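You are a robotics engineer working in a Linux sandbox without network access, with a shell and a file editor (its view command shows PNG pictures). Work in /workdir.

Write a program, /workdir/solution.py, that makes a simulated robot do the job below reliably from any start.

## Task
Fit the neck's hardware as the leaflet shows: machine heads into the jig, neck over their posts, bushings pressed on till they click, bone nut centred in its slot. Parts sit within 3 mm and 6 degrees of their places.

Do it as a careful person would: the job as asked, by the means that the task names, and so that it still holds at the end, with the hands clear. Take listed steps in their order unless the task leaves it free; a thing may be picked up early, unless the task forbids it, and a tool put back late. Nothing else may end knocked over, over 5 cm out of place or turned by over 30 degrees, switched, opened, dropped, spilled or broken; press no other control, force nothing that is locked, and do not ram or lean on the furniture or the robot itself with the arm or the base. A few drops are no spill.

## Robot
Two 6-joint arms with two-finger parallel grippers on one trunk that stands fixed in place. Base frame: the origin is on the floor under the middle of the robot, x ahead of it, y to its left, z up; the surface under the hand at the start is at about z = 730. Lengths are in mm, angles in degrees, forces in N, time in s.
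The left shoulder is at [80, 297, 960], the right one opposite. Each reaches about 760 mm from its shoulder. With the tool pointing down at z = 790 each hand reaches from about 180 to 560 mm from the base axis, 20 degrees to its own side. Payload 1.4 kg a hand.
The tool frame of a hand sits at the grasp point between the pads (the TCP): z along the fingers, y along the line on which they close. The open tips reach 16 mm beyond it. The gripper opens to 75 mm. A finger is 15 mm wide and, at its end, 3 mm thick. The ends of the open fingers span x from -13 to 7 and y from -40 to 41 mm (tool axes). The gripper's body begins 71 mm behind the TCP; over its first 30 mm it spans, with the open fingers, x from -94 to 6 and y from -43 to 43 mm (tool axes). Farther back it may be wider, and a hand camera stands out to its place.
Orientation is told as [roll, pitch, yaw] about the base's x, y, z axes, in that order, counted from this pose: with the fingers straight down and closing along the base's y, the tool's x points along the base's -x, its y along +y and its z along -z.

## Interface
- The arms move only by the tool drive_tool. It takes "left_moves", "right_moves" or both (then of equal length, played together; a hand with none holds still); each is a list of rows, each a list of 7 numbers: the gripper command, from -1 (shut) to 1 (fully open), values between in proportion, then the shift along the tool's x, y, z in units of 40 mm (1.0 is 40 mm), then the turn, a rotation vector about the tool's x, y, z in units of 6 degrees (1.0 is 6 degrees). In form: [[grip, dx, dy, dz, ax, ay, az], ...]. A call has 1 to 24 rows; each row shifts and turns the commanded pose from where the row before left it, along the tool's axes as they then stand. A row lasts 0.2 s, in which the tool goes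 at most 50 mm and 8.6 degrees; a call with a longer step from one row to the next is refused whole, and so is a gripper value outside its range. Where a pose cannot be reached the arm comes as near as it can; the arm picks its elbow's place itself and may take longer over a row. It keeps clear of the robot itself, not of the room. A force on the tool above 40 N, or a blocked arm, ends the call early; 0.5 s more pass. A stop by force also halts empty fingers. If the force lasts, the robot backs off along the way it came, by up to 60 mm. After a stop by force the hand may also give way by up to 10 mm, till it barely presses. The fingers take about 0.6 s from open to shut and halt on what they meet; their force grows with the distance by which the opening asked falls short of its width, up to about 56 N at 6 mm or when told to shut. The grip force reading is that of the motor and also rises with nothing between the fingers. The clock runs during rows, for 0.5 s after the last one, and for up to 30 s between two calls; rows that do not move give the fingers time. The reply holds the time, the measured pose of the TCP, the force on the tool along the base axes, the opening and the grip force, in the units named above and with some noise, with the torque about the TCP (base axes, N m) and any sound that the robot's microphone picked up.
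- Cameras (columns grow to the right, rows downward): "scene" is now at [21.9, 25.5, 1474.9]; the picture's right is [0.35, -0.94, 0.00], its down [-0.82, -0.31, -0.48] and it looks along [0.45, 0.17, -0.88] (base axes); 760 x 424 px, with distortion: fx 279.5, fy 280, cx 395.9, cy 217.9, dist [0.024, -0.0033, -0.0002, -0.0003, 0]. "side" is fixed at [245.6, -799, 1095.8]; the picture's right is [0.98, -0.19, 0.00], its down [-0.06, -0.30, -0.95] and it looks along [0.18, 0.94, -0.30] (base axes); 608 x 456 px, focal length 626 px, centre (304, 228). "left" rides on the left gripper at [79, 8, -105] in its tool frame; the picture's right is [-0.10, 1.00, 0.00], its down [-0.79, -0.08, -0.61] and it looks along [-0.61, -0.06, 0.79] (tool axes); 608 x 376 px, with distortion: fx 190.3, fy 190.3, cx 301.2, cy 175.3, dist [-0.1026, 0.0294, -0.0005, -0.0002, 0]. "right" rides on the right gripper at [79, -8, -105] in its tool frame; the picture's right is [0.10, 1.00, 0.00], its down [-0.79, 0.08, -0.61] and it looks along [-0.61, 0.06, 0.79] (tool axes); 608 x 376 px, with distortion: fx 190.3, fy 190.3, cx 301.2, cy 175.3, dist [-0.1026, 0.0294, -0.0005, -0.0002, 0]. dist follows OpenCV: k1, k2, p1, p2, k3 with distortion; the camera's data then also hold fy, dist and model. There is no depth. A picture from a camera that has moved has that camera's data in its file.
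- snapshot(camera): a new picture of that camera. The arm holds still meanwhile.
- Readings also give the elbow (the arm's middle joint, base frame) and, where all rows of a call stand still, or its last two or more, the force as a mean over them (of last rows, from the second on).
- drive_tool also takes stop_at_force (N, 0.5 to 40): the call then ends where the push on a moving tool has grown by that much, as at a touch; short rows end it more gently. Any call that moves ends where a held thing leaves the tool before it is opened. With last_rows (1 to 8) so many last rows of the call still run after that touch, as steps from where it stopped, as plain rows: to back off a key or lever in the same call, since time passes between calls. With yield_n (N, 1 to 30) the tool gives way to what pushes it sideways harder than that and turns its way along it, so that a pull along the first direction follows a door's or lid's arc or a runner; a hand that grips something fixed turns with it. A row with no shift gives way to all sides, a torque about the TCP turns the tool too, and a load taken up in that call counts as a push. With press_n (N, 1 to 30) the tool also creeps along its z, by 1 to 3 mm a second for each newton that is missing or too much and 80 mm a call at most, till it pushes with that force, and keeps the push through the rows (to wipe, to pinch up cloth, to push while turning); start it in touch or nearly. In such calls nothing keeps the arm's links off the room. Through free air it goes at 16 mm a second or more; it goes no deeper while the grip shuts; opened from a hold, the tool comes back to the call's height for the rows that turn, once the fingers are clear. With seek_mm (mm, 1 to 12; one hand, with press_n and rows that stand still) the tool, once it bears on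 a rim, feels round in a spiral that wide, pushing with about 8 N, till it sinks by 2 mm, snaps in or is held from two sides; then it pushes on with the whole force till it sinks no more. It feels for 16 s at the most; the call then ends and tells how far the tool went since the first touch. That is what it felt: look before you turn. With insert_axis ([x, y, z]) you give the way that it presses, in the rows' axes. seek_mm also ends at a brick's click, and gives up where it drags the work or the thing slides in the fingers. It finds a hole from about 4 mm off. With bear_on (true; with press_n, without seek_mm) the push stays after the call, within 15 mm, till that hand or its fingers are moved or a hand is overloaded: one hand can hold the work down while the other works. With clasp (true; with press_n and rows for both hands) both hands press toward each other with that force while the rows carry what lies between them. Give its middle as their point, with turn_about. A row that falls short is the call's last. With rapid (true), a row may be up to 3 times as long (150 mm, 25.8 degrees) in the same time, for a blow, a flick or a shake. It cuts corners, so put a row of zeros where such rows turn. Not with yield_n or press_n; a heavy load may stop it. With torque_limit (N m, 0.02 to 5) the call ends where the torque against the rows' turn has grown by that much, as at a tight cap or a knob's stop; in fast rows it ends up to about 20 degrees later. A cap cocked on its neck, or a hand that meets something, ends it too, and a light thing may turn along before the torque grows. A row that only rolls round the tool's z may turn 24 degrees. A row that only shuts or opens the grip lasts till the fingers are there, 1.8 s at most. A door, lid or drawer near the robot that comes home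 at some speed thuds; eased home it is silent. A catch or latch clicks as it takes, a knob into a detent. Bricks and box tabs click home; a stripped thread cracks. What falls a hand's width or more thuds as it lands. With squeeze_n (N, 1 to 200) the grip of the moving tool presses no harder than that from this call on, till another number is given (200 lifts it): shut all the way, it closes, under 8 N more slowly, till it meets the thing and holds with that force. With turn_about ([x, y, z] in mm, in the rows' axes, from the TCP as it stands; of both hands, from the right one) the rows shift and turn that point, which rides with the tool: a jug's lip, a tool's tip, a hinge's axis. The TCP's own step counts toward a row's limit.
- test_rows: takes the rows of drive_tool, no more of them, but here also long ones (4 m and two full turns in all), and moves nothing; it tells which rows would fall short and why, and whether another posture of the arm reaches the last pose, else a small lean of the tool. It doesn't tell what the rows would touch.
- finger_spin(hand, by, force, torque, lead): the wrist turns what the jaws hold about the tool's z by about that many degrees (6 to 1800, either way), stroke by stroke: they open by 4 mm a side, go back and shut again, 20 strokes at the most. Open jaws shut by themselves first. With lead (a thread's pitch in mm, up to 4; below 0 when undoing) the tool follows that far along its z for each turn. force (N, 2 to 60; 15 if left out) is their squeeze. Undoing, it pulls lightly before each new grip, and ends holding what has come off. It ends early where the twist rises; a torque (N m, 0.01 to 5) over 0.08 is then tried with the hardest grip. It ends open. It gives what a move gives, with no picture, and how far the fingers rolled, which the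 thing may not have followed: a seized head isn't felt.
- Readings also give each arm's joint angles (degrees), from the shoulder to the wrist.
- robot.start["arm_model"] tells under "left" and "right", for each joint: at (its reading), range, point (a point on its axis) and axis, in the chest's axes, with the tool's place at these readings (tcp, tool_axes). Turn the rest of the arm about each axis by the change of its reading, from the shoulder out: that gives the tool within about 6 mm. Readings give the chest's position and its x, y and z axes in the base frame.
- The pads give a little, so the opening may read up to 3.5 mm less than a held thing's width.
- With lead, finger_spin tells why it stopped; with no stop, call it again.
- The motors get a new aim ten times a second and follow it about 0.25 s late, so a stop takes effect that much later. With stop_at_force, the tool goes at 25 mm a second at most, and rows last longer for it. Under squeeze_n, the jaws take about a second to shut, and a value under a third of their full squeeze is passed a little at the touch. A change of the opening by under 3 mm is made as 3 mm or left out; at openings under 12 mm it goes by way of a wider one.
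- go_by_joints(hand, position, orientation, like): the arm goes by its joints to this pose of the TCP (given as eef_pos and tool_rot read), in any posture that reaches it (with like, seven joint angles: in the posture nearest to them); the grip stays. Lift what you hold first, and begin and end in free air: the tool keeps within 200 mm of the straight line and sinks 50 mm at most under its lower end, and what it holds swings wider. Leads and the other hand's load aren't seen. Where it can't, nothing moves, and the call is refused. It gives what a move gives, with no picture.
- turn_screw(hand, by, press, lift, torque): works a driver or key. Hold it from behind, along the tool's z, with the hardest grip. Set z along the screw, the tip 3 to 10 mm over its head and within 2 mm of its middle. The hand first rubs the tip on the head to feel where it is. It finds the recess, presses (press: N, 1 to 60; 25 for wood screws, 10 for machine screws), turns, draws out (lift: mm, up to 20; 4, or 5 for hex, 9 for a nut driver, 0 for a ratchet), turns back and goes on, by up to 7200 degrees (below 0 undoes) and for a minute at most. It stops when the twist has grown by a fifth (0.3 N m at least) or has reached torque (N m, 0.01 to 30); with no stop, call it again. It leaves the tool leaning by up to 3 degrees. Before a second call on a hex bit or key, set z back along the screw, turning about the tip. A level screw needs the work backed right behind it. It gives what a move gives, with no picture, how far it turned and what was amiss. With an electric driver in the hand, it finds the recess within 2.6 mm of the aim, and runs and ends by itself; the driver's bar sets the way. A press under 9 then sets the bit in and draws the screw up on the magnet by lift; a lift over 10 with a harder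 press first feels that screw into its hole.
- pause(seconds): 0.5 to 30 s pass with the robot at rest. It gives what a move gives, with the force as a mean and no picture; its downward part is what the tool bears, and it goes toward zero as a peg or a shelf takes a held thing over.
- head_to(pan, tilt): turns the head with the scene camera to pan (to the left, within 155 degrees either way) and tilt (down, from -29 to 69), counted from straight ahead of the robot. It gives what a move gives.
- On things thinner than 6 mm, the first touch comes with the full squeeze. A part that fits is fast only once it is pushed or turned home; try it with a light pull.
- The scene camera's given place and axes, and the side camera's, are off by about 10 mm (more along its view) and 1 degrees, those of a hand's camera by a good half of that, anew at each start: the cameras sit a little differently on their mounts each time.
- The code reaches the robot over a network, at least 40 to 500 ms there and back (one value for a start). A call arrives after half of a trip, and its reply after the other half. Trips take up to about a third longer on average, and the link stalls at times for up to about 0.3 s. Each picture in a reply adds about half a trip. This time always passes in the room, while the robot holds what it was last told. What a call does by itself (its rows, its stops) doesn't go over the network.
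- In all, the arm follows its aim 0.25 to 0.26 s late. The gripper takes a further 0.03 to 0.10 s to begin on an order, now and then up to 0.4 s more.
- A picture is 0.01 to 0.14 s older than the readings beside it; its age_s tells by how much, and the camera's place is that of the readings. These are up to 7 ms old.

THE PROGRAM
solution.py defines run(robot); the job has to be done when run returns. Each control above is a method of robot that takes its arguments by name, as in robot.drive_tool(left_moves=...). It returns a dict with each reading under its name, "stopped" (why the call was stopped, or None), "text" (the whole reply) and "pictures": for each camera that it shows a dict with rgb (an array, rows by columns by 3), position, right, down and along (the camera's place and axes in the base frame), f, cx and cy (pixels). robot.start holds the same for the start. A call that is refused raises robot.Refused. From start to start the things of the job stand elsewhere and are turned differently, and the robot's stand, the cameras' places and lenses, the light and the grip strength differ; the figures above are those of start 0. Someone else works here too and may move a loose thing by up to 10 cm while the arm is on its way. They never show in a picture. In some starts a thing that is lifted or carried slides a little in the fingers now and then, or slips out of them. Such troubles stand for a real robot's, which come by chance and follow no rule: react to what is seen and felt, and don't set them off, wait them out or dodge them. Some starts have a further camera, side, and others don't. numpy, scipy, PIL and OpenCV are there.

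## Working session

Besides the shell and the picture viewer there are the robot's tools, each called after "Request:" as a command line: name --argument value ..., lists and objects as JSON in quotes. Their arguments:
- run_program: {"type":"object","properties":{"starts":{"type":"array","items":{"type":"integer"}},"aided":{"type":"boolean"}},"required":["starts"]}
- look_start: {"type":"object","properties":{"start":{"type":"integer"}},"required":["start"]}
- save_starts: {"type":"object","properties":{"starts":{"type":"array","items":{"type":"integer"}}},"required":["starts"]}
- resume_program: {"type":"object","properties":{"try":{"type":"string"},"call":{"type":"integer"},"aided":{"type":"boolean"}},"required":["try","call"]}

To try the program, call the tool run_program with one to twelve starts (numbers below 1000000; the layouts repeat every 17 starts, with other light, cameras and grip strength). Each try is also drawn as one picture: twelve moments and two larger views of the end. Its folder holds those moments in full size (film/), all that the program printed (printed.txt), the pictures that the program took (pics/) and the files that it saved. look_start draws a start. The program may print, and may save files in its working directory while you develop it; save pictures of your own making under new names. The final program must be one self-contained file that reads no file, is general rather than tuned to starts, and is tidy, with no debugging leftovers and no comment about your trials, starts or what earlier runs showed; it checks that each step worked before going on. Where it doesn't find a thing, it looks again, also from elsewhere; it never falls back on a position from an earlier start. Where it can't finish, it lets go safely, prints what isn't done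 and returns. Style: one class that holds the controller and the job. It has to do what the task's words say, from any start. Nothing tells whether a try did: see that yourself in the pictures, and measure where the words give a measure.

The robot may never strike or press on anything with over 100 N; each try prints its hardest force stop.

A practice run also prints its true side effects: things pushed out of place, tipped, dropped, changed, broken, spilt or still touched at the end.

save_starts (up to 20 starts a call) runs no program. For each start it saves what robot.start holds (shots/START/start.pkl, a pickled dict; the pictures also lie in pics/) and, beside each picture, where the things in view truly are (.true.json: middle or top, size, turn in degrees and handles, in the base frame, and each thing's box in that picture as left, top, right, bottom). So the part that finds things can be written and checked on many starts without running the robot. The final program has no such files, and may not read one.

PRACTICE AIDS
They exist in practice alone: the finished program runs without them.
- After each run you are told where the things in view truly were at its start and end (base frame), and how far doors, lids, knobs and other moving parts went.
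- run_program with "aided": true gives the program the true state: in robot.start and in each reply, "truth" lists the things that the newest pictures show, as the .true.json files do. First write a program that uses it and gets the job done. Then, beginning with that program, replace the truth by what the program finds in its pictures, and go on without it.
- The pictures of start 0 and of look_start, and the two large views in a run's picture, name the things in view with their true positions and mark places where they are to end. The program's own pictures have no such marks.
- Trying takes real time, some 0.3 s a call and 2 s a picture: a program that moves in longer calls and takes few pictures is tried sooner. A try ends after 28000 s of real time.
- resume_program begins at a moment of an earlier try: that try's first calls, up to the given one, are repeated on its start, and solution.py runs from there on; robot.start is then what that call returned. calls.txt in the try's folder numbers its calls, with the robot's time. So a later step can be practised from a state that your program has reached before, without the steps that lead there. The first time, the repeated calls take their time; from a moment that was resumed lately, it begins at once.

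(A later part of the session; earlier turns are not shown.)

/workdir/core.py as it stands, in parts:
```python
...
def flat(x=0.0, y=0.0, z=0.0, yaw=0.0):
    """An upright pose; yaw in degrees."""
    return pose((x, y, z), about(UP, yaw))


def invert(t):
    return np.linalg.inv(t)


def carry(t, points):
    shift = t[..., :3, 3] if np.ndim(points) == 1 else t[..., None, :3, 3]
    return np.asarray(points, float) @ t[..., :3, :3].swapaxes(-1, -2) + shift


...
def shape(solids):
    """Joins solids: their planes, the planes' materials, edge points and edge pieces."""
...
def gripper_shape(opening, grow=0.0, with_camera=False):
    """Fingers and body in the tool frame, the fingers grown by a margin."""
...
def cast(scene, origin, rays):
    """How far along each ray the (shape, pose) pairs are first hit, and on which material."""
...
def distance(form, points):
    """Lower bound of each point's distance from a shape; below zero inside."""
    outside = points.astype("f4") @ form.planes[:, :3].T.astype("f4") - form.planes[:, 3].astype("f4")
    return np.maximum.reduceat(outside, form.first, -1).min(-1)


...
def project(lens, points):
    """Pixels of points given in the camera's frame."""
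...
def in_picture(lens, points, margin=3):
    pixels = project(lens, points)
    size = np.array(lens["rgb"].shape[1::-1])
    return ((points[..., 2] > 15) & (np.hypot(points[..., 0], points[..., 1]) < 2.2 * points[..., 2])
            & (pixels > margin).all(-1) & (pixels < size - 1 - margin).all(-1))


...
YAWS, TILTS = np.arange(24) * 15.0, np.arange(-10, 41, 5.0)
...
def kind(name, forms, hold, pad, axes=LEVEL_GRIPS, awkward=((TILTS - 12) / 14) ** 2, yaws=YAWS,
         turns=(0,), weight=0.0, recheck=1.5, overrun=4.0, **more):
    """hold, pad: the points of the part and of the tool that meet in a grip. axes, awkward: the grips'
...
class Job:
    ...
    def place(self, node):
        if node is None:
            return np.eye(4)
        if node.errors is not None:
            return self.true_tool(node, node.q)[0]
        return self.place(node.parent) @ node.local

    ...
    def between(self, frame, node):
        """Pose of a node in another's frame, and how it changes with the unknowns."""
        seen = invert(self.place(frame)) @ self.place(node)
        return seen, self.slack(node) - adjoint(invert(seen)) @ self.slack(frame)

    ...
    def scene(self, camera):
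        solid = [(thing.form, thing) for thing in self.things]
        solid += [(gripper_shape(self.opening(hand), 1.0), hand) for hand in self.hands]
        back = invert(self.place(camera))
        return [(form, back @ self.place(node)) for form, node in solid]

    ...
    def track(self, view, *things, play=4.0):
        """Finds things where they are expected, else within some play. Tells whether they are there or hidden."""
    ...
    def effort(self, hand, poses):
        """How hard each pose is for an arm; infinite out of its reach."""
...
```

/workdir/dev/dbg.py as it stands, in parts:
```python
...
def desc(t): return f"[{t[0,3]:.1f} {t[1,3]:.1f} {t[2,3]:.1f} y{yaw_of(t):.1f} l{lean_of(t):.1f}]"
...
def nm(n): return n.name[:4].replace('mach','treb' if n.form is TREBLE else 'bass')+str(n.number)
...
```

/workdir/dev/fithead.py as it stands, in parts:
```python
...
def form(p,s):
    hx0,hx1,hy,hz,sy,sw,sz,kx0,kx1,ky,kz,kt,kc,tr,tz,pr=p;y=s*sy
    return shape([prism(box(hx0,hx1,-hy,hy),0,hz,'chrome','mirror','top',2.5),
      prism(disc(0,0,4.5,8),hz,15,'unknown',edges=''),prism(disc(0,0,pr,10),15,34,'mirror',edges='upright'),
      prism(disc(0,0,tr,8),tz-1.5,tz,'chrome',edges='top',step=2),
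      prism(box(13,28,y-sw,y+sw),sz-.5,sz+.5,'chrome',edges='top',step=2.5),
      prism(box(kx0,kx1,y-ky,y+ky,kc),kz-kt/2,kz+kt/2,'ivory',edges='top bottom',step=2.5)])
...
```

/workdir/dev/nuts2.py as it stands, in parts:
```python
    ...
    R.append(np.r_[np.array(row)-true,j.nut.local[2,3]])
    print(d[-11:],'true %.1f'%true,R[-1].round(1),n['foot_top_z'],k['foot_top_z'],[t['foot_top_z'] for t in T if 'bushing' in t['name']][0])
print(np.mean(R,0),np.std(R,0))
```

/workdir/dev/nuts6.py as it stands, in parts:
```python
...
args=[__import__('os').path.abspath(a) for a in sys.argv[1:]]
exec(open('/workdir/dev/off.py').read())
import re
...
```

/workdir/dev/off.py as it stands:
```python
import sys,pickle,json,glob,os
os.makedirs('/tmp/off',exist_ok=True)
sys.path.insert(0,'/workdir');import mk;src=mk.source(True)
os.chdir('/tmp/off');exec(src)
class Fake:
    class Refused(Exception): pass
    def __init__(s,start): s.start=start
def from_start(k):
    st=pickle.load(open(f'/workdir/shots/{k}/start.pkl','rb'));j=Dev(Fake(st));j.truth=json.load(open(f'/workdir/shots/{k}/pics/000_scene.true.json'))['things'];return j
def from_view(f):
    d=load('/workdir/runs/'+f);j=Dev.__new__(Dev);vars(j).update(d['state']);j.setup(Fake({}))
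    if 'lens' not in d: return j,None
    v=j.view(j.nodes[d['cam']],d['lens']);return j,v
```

```bash
cd /workdir; for d in runs/035_*; do echo == $d; grep -E "^DROPPED|^LANDED" $d/log.txt | paste - - | sed -E 's/DROPPED //; s/LANDED \S+//; s/err \[.*\] true//' | cut -c1-150; done
```

```text
== runs/035_start0
bass9 row 4 [-16.3 -316.3 64.1 y0.6 l0.3]	 view 55  bass [375.0, -184.0, 757.0] y-90.0 l0
bass12 row 8 [99.9 -241.8 64.9 y0.5 l0.2]	 view 65  bass [527.0, -58.0, 772.0] y-90.0 l0
== runs/035_start1
treb11 row 6 [-28.1 -233.8 65.1 y-166.0 l0.3]	 view 19  treb [459.0, -49.0, 757.0] y-85.0 l0
treb12 row 4 [22.5 -185.3 65.9 y175.7 l0.4]	 view 30  treb [459.0, -49.0, 757.0] y-85.0 l0
bass9 row 10 [-46.0 51.2 64.8 y22.0 l0.5]	 view 71  bass [462.0, 293.0, 757.0] y-59.0 l0
bush20 row 9 [-115.8 -138.5 83.0 y-13.7 l0.5]	 view 111  bras [425.0, 65.0, 744.0] y79.0 l0
bush19 row 6 [-55.1 -32.1 80.2 y-12.4 l0.5]	 view 131  bras [452.0, 172.0, 752.0] y90.0 l0
bush15 row 10 [-117.4 -116.8 81.7 y-25.5 l0.1]	 view 200  bras [405.0, 101.0, 744.0] y74.0 l0
nut8 row 11 [45.8 -127.2 74.2 y-3.9 l0.3]	 view 213  bone [515.0, 82.0, 753.0] y-94.0 l155
== runs/035_start10
bass10 row 5 [8.8 -271.1 62.5 y-3.9 l0.9]	 view 37  treb [503.0, -132.0, 772.0] y-90.0 l0
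bass9 row 14 [118.2 -279.8 55.5 y0.1 l0.2]	 view 52  bass [577.0, -95.0, 772.0] y-90.0 l0
bush18 row 9 [69.5 -170.5 82.4 y-17.1 l0.5]	 view 84  bras [474.0, 54.0, 744.0] y82.0 l0
bush16 row 4 [-8.9 -6.0 80.8 y-3.1 l0.6]	 view 102  bras [402.0, 172.0, 752.0] y90.0 l0
== runs/035_start11
treb14 row 13 [73.1 -244.7 48.6 y-179.9 l0.6]	 view 49  treb [510.0, -133.0, 778.0] y-6.0 l89
== runs/035_start12
bass10 row 7 [111.6 -243.8 64.0 y-1.4 l0.3]	 view 34  bass [527.0, 42.0, 772.0] y-90.0 l0
bass11 row 5 [42.7 -262.6 65.3 y-14.2 l0.4]	 view 43  treb [453.0, -33.0, 772.0] y-89.0 l0
bush15 row 8 [56.5 -94.9 80.4 y-15.1 l0.3]	 view 88  bras [418.0, 227.0, 744.0] y84.0 l0
bush16 row 14 [68.6 -267.7 80.8 y-42.5 l0.4]	 view 99  bras [511.0, -30.0, 778.0] y66.0 l0
== runs/035_start13
treb11 row 5 [54.9 -228.9 65.1 y-179.9 l0.1]	 view 16  treb [553.0, -108.0, 772.0] y-89.0 l0
bass10 row 12 [-8.8 -324.8 65.4 y-78.7 l11.0]	 view 47  bass [445.0, -246.0, 750.0] y-84.0 l90
== runs/035_start2
treb11 row 4 [37.0 -225.7 66.0 y178.7 l0.3]	 view 19  treb [536.0, -59.0, 772.0] y-92.0 l0
bass9 row 5 [12.4 -297.9 62.7 y5.2 l0.2]	 view 44  treb [534.0, -133.0, 772.0] y-92.0 l0
bush16 row 11 [74.9 -229.8 77.4 y-25.9 l0.4]	 view 86  bras [595.0, -58.0, 778.0] y75.0 l0
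== runs/035_start5
bush18 row 9 [40.0 -154.0 77.3 y-15.9 l0.2]	 view 73  bras [561.0, -105.0, 778.0] y61.0 l0
bush16 row 13 [74.0 -206.0 79.5 y-30.7 l0.1]	 view 91  bras [561.0, -106.0, 778.0] y61.0 l0
== runs/035_start6
treb10 row 4 [35.3 -194.0 63.6 y-179.1 l0.3]	 view 10  treb [424.0, -76.0, 757.0] y-88.0 l0
bass9 row 5 [6.7 -270.8 63.0 y-3.2 l0.6]	 view 38  treb [503.0, -183.0, 772.0] y-89.0 l0
bush17 row 11 [94.9 -213.7 80.9 y-26.4 l0.4]	 view 84  bras [561.0, -180.0, 778.0] y64.0 l0
== runs/035_start9
treb13 row 7 [56.6 -201.8 65.5 y-179.7 l0.2]	 view 17  treb [453.0, -108.0, 772.0] y-90.0 l0
bass9 row 8 [44.2 -260.0 63.6 y7.3 l0.8]	 view 33  treb [453.0, -145.0, 772.0] y-90.0 l0
bass11 row 13 [42.9 -248.4 64.8 y-75.4 l5.9]	 view 54  treb [454.0, -182.0, 772.0] y-90.0 l0
```

```bash
cd /workdir && cat > dev/zoom.py <<'E'
# zoom.py out  run:name:x,y ...   best views of a place (true base frame)
exec(open('/workdir/dev/off.py').read())
rows=[]
for a in sys.argv[2:]:
    run,key,xy=a.split(':');xy=np.array(eval(xy),float);c=[]
    for f in sorted(glob.glob(f'/workdir/runs/{run}/im/[0-9]*.pkl'))[-40:]:
        j,v=from_view(f[14:])
        T=[t for t in (j.truth or []) if key in t['name'] and np.linalg.norm(t['centre'][:2]-xy)<4]
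        if not T or v.camera.parent is None: continue
        j.track(v,*[t for t in(j.board,j.jig,j.neck) if t.found])
        p=carry(invert(j.place(v.camera))@j.place(j.board)@invert(flat(*j.bc,739)),T[0]['centre'])
        if not in_picture(v.lens,p[None],40)[0]: continue
        if cast(j.scene(v.camera)[-2:],np.zeros(3),p[None])[0][0]<1: continue
        c.append((np.linalg.norm(p),f[-7:-4],project(v.lens,p),v.lens['rgb'],T[0]))
    c=sorted(c,key=lambda x:x[0])[:4];ims=[]
    print(a,[x[1] for x in c],c and {k:c[0][4][k] for k in('centre','yaw','tilt','size','foot_top_z')})
    for d,n,u,rgb,t in c:
        im=cv2.getRectSubPix(np.ascontiguousarray(rgb[...,::-1]),(100,80),tuple(map(float,u)));im=cv2.resize(im,None,fx=4,fy=4,interpolation=cv2.INTER_CUBIC);cv2.putText(im,run+' '+n,(3,12),0,.45,(0,0,255));ims.append(im)
    rows.append(np.hstack(ims+[np.zeros((320,400,3),'u1')]*(4-len(ims))))
cv2.imwrite('/workdir/'+sys.argv[1],np.vstack(rows))
E
(python dev/zoom.py v/a.png 035_start0:machine:400,-75 035_start9:machine:400,-156 035_start13:machine:445,-246 035_start11:machine:510,-133 & python dev/zoom.py v/b.png 035_start6:bushing:498,-51 035_start10:bushing:498,175 035_start2:bushing:528,-11 035_start5:bushing:490,-45 035_start12:bushing:419,26 035_start1:nut:514,82; wait)
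```

```text
035_start0:machine:400,-75 ['066', '068', '067', '070'] {'centre': [400.0, -75.0, 750.0], 'yaw': -164.0, 'tilt': 90, 'size': [24.0, 50.0, 37.0], 'foot_top_z': [735.0, 765.0]}
035_start9:machine:400,-156 ['055', '054', '056', '057'] {'centre': [400.0, -156.0, 750.0], 'yaw': -70.0, 'tilt': 90, 'size': [24.0, 50.0, 37.0], 'foot_top_z': [735.0, 765.0]}
035_start13:machine:445,-246 ['047', '048', '052', '051'] {'centre': [445.0, -246.0, 750.0], 'yaw': -84.0, 'tilt': 90, 'size': [24.0, 50.0, 37.0], 'foot_top_z': [735.0, 765.0]}
035_start11:machine:510,-133 ['038', '051', '049', '050'] {'centre': [509.0, -132.0, 785.0], 'yaw': -89.0, 'tilt': 3, 'size': [24.0, 50.0, 37.0], 'foot_top_z': [765.0, 805.0]}
035_start6:bushing:498,-51 ['086', '084', '085', '087'] {'centre': [498.0, -51.0, 746.0], 'yaw': -70.0, 'tilt': 90, 'size': [15.0, 15.0, 10.0], 'foot_top_z': [739.0, 754.0]}
035_start10:bushing:498,175 ['105', '108', '102', '103'] {'centre': [498.0, 175.0, 745.0], 'yaw': 54.0, 'tilt': 77, 'size': [15.0, 15.0, 10.0], 'foot_top_z': [735.0, 756.0]}
035_start2:bushing:528,-11 ['086', '087'] {'centre': [528.0, -11.0, 744.0], 'yaw': 73.0, 'tilt': 0, 'size': [15.0, 15.0, 10.0], 'foot_top_z': [739.0, 749.0]}
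035_start5:bushing:490,-45 ['095', '107', '100', '092'] {'centre': [490.0, -45.0, 744.0], 'yaw': -28.0, 'tilt': 180, 'size': [15.0, 15.0, 10.0], 'foot_top_z': [739.0, 749.0]}
035_start12:bushing:419,26 ['099'] {'centre': [419.0, 26.0, 744.0], 'yaw': 156.0, 'tilt': 0, 'size': [15.0, 15.0, 10.0], 'foot_top_z': [739.0, 749.0]}
035_start1:nut:514,82 ['218', '233', '227', '221'] {'centre': [515.0, 82.0, 753.0], 'yaw': -94.0, 'tilt': 155, 'size': [5.0, 43.0, 10.0], 'foot_top_z': [739.0, 766.0]}
```

View /workdir/v/a.png

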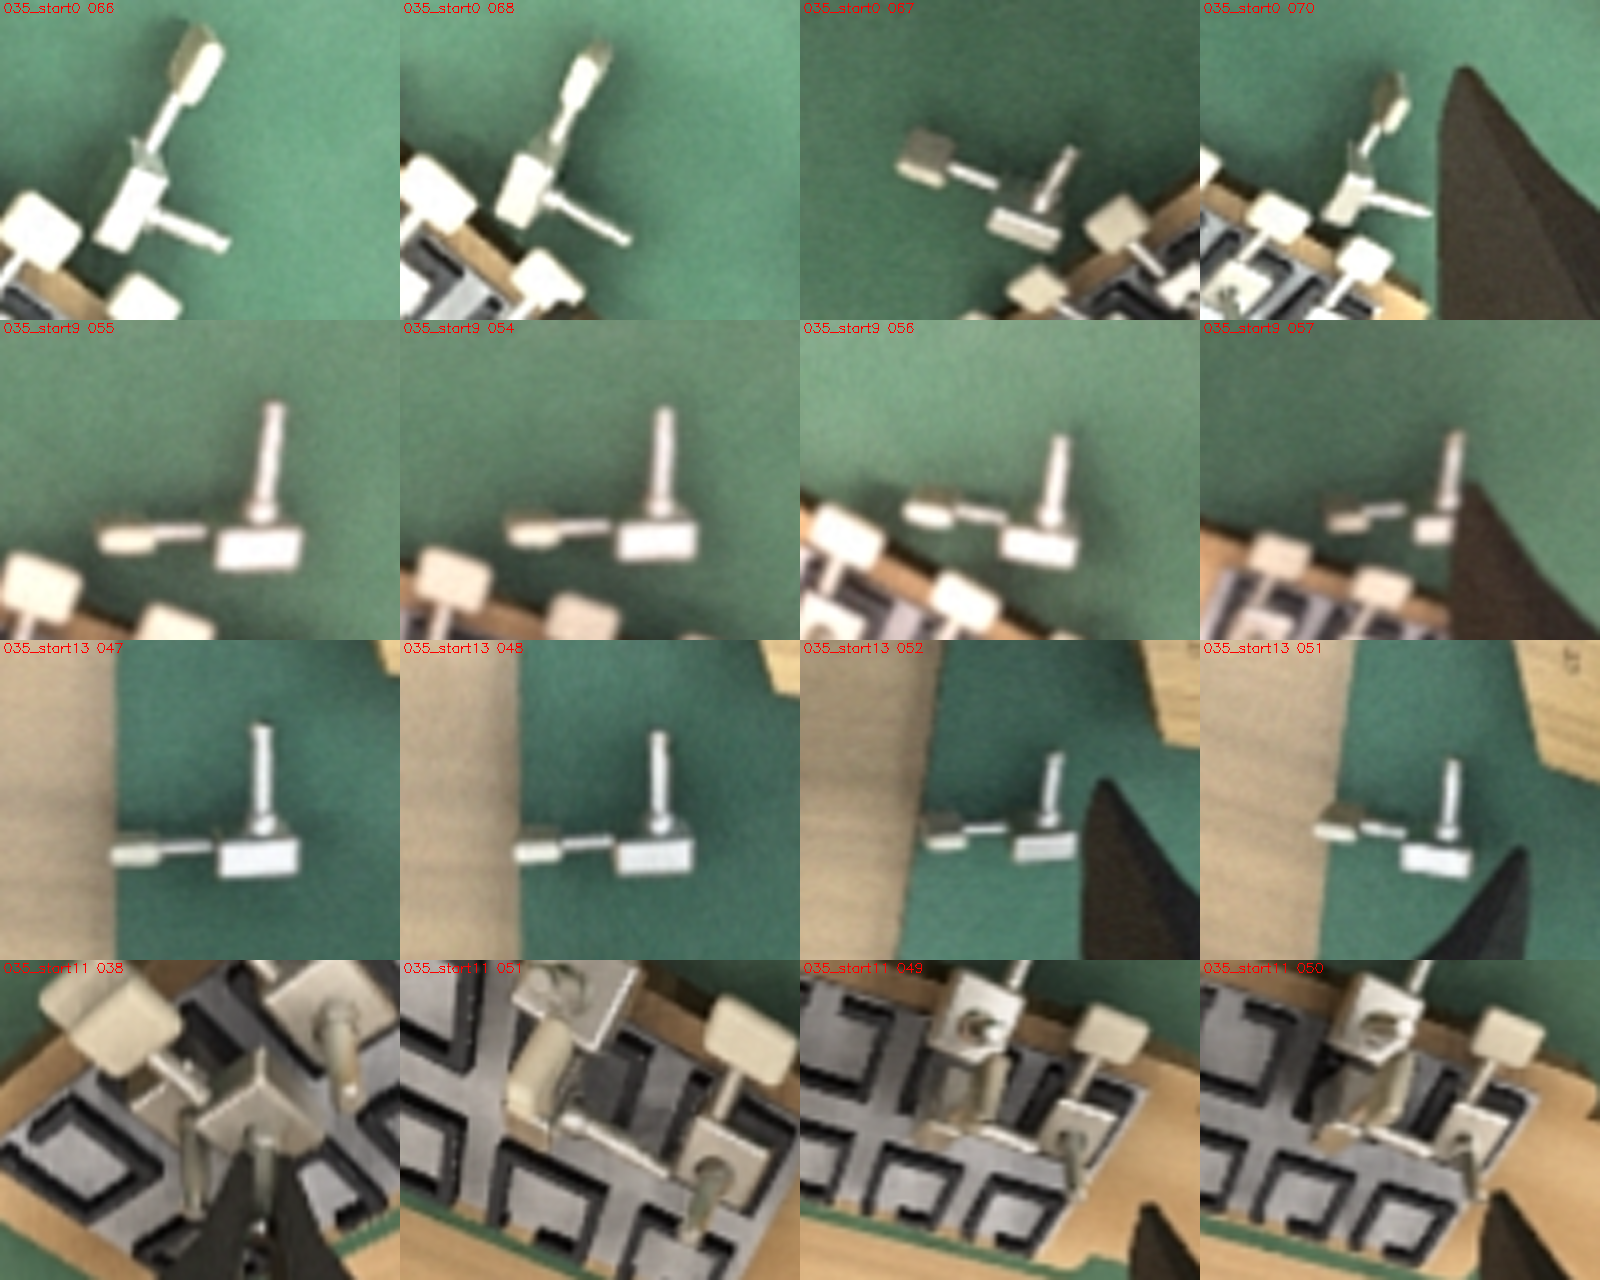

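View /workdir/v/b.png

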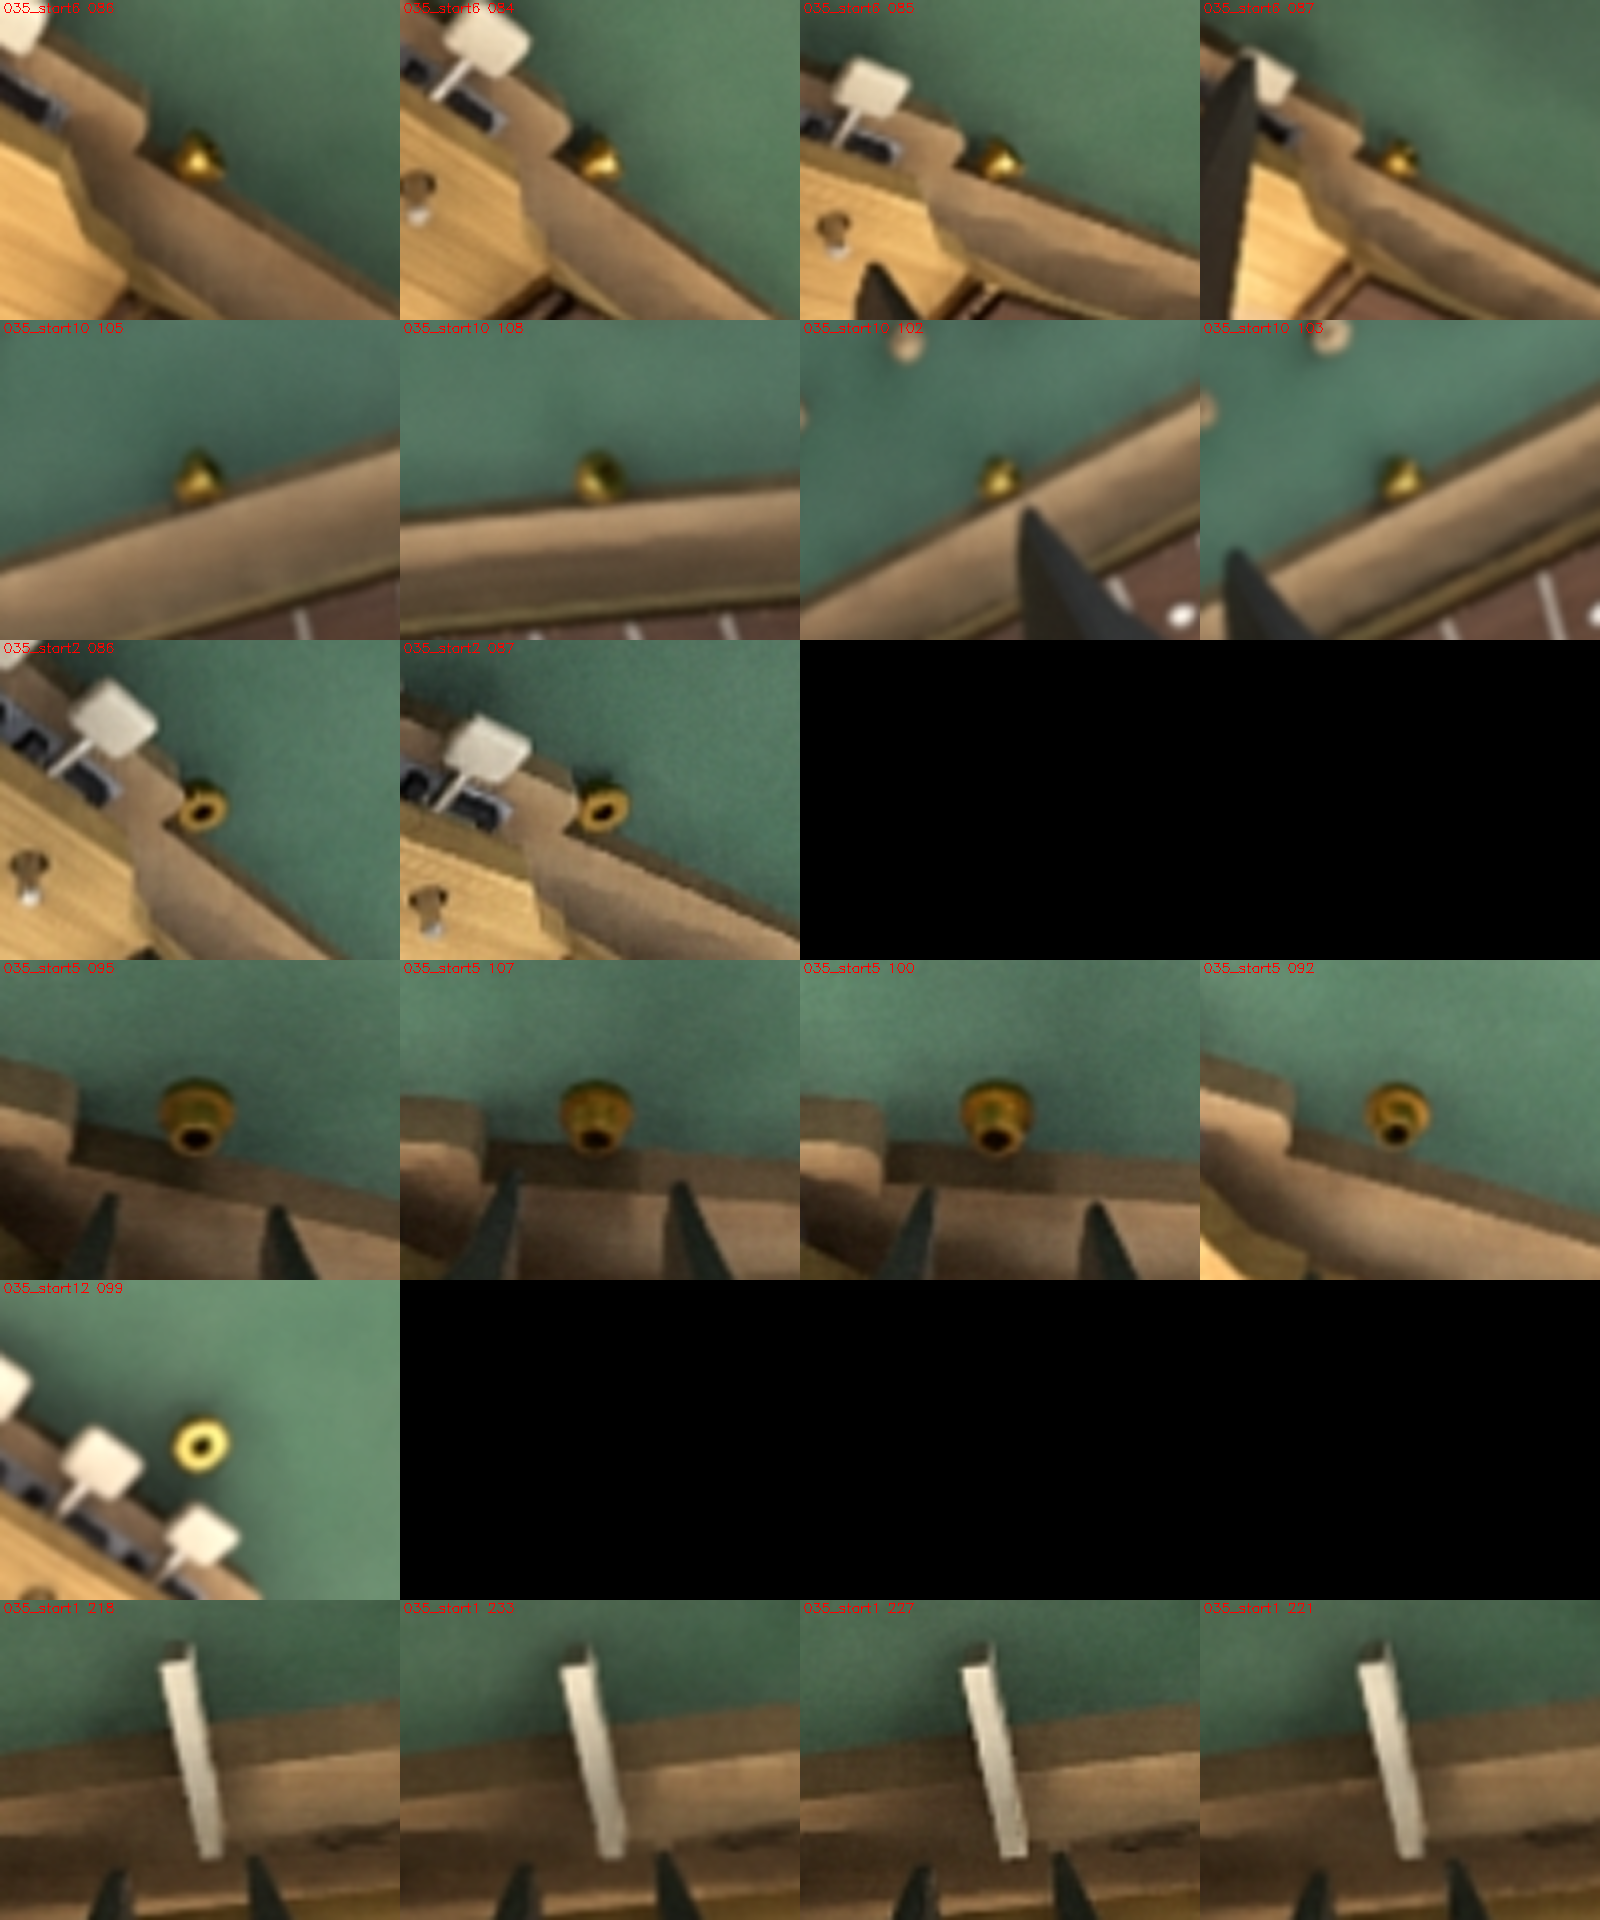

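```bash
cd /workdir && grep -E "TROUBLE|choose.*True|MARK" runs/035_start12/log.txt | tail -34 | head -8; grep -E "TROUBLE|choose.*True|MARK" runs/035_start2/log.txt | tail -40 | head -10; cat > /tmp/p1.py <<'E'
exec(open('/workdir/dev/off.py').read())
for run in ('035_start12','035_start2'):
    f=sorted(glob.glob(f'/workdir/runs/{run}/im/c*.pkl'),key=lambda f:int(f.split('/c')[-1][:-4]))[-1]
    j,_=from_view(f[14:])
    p=min([b for b in j.bushings if b.seat is None],key=lambda b:b.local[1,3]);print(run,desc(p.local),desc(j.between(j.jig,p)[0]))
    G=j.place(p)@p.kind.grips
    eff=np.array([j.effort(h,G) for h in j.hands]).min(0)
    able=np.isfinite(eff)
    for opening in (28,20):
      gripper=gripper_shape(opening,with_camera=True)
      worst=np.full(G.shape[:2],99.);who=np.full(G.shape[:2],'',object)
      for t in j.things:
        if t is p: continue
        seen=invert(G)@j.place(t)
        pts=t.form.points[np.linalg.norm(carry(seen[0,0],t.form.points),axis=1)<170]
        d=np.full(G.shape[:2],99.)
        if len(pts) and t is not j.board: d=distance(gripper,carry(seen,pts[::1+len(pts)//250])).min(-1)
        d=np.minimum(d,distance(t.form,carry(invert(seen),gripper.corners)).min(-1)+2)
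        who[d<worst]=nm(t);worst=np.minimum(worst,d)
      print('opening',opening)
      for i in range(24):
        if able[i].any() and worst[i][able[i]].max()>-1: print('  ',YAWS[i],[f'{worst[i,k]:.1f}{who[i,k][:2]}' if able[i,k] else '-' for k in range(len(TILTS))])
E
python /tmp/p1.py
```

```text
MARK carry call=419 t=865.1
TROUBLE no way to carry a bushing call 419 view 99
MARK trouble call=419 t=865.1
MARK carry call=419 t=865.1
TROUBLE no way to carry a bushing call 419 view 99
MARK trouble call=419 t=865.1
MARK carry call=419 t=865.1
TROUBLE no way to carry a bushing call 419 view 99
MARK carry call=286 t=534.5
MARK press call=316 t=596.6
MARK carry call=327 t=615.4
TROUBLE dropped call 340 view 85
MARK trouble call=340 t=638.9
   choose bush16 True [34.5 -160.6 0.0 y0.0 l0.0] err [0.5 0.4 0. ] true bras [528.0, -11.0, 744.0] y73.0 l0
MARK carry call=348 t=649.3
TROUBLE no way to carry a bushing call 348 view 87
MARK trouble call=348 t=649.3
MARK carry call=348 t=649.3
035_start12 [24.9 -224.7 0.0 y0.0 l0.0] [-71.4 18.8 -0.1 y-0.1 l0.0]
opening 28
   0.0 ['-5.7ne', '-4.6ne', '-2.4ne', '-2.0tr', '-2.0tr', '-2.1tr', '-2.1tr', '-2.2tr', '-2.2tr', '-1.2tr', '-0.2tr']
   30.0 ['-4.3ne', '-3.6ne', '-2.7ne', '-1.8ne', '-1.3tr', '-1.2tr', '-1.1tr', '-1.0tr', '-0.9tr', '-0.8tr', '-0.6tr']
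   165.0 ['2.4tr', '-', '-', '-', '-', '-', '-', '-', '-', '-', '-']
opening 20
   0.0 ['-7.0tr', '-5.0tr', '-3.0ne', '-2.1tr', '-2.0tr', '-1.8tr', '-1.6tr', '-1.4tr', '-1.2tr', '-1.2tr', '0.2tr']
   15.0 ['-3.7ne', '-3.2ne', '-3.4ne', '-2.6tr', '-2.4tr', '-2.1tr', '-1.9tr', '-0.8tr', '0.6tr', '1.6tr', '2.8tr']
   30.0 ['-4.0ne', '-4.1ne', '-4.3ne', '-2.0tr', '-1.3tr', '0.3tr', '0.9tr', '2.6tr', '3.0tr', '3.2tr', '3.3tr']
   45.0 ['-7.1tr', '-5.5tr', '-3.7ne', '-2.2tr', '-1.5tr', '-0.7tr', '0.1tr', '1.0tr', '1.8tr', '2.2tr', '2.3tr']
   60.0 ['-5.0ne', '-3.6ne', '-2.6tr', '-2.5tr', '-2.3tr', '-2.0tr', '-1.8tr', '-1.5tr', '-1.3tr', '-0.2tr', '0.1tr']
   150.0 ['0.6tr', '-0.6tr', '-1.6tr', '-1.9tr', '-2.0tr', '-2.0tr', '-2.0tr', '-2.1tr', '-', '-', '-']
   165.0 ['3.0tr', '-', '-', '-', '-', '-', '-', '-', '-', '-', '-']
   210.0 ['2.7tr', '2.6tr', '2.6tr', '2.6tr', '2.6tr', '-', '-', '-', '-', '-', '-']
   225.0 ['2.1tr', '2.1tr', '2.2tr', '2.2tr', '2.3tr', '2.4tr', '2.6tr', '2.3tr', '1.0tr', '-5.1ne', '-']
   240.0 ['0.3tr', '0.4tr', '0.5tr', '0.6tr', '0.8tr', '1.0tr', '0.4tr', '-0.8tr', '-1.7tr', '-3.3ne', '-6.3ne']
035_start2 [34.5 -160.6 0.0 y0.0 l0.0] [-46.1 82.8 0.1 y1.7 l0.0]
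opening 28
   0.0 ['-', '-', '-', '-', '-', '-3.9ji', '-3.1ji', '-2.3ji', '-1.5ji', '-0.7ji', '0.1ji']
   15.0 ['-', '-', '-', '-', '-', '-3.5ji', '-3.1ji', '-2.3ji', '-1.5ji', '-0.7ji', '-0.2ji']
   30.0 ['-', '-', '-', '-', '-', '-3.9ne', '-3.0ji', '-2.3ji', '-1.5ji', '-0.7ji', '-0.2ji']
   150.0 ['-0.2ji', '0.1ji', '0.4ji', '-', '-', '-', '-', '-', '-', '-', '-']
   285.0 ['-5.0ne', '-5.0ne', '-', '-', '-', '-', '-3.1ji', '-2.3ji', '-1.5ji', '-0.7ji', '-0.2ji']
   300.0 ['-', '-', '-', '-', '-', '-', '-3.1ji', '-2.3ji', '-1.5ji', '-0.7ji', '-0.2ji']
   315.0 ['-', '-', '-', '-', '-', '-', '-5.0ne', '-2.9ne', '-1.5ji', '-0.7ji', '0.1ji']
   330.0 ['-', '-', '-', '-', '-', '-', '-3.1ji', '-2.3ji', '-1.5ji', '-0.7ji', '0.1ji']
   345.0 ['-', '-', '-', '-', '-', '-3.9ji', '-3.1ji', '-2.3ji', '-1.5ji', '-0.7ji', '0.1ji']
opening 20
   15.0 ['-', '-', '-', '-', '-', '-3.7ne', '-1.4ne', '-0.8ji', '-1.3ji', '-1.8ji', '-2.0ji']
   30.0 ['-', '-', '-', '-', '-', '-2.9ne', '-2.2ji', '-2.3ji', '-1.5ji', '-0.7ji', '-0.2ji']
   45.0 ['-', '-', '-', '-', '-', '-5.1ne', '-3.9ne', '-2.3ji', '-1.5ji', '-0.7ji', '0.1ji']
   150.0 ['0.6ji', '0.6ji', '0.3ji', '-', '-', '-', '-', '-', '-', '-', '-']
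   210.0 ['-0.4ji', '-0.2ji', '-', '-', '-', '-', '-', '-', '-', '-', '-']
   330.0 ['-', '-', '-', '-', '-', '-', '-3.2ne', '-2.3ji', '-1.5ji', '-0.9ji', '-0.8ji']
   345.0 ['-', '-', '-', '-', '-', '-3.9ji', '-3.1ji', '-2.3ji', '-1.5ji', '-0.7ji', '-0.5ji']
```

```bash
cd /workdir && ls && wc -l src/* && cat mk.py
```

```text
base.py
core.py
crop.py
dev
dump.py
fing.py
finger.pkl
fit1.py
fit2.py
g.pkl
geo.py
hv.pkl
kin.py
mk.py
mk.sh
mont.py
old
ortho.py
pics
plot.py
poses.pkl
poses2.pkl
rep.py
runs
shots
solution.py
src
src_026
src_028
src_033
src_old
start0
t.py
t2.py
tab.py
v
vis.py
  102 src/a_geom.py
  208 src/b_shapes.py
  176 src/c_image.py
   60 src/c_kinds.py
  276 src/d_state.py
  248 src/e_motion.py
  183 src/f_find.py
   94 src/g_plan.py
  355 src/h_job.py
 1702 total
import sys,glob
def source(dev):
    s=''.join(open(f).read() for f in sorted(glob.glob('/workdir/src/*.py')))
    if dev:
        a='        result.lesson = sense'
        s=s.replace(a,"        result.surprise = np.sqrt(found[:count] @ stiff[:count, :count] @ found[:count]);result.pixels, result.hits = pixels, hits\n"+a)
        s+='\n\n'+open('/workdir/dev/dbg.py').read()
    return s
if __name__=='__main__':
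    open('/workdir/solution.py','w').write(source(True)+'\n'+open(sys.argv[1]).read() if len(sys.argv)>1 else source(False))
    open('/workdir/core.py','w').write(source(False))
```

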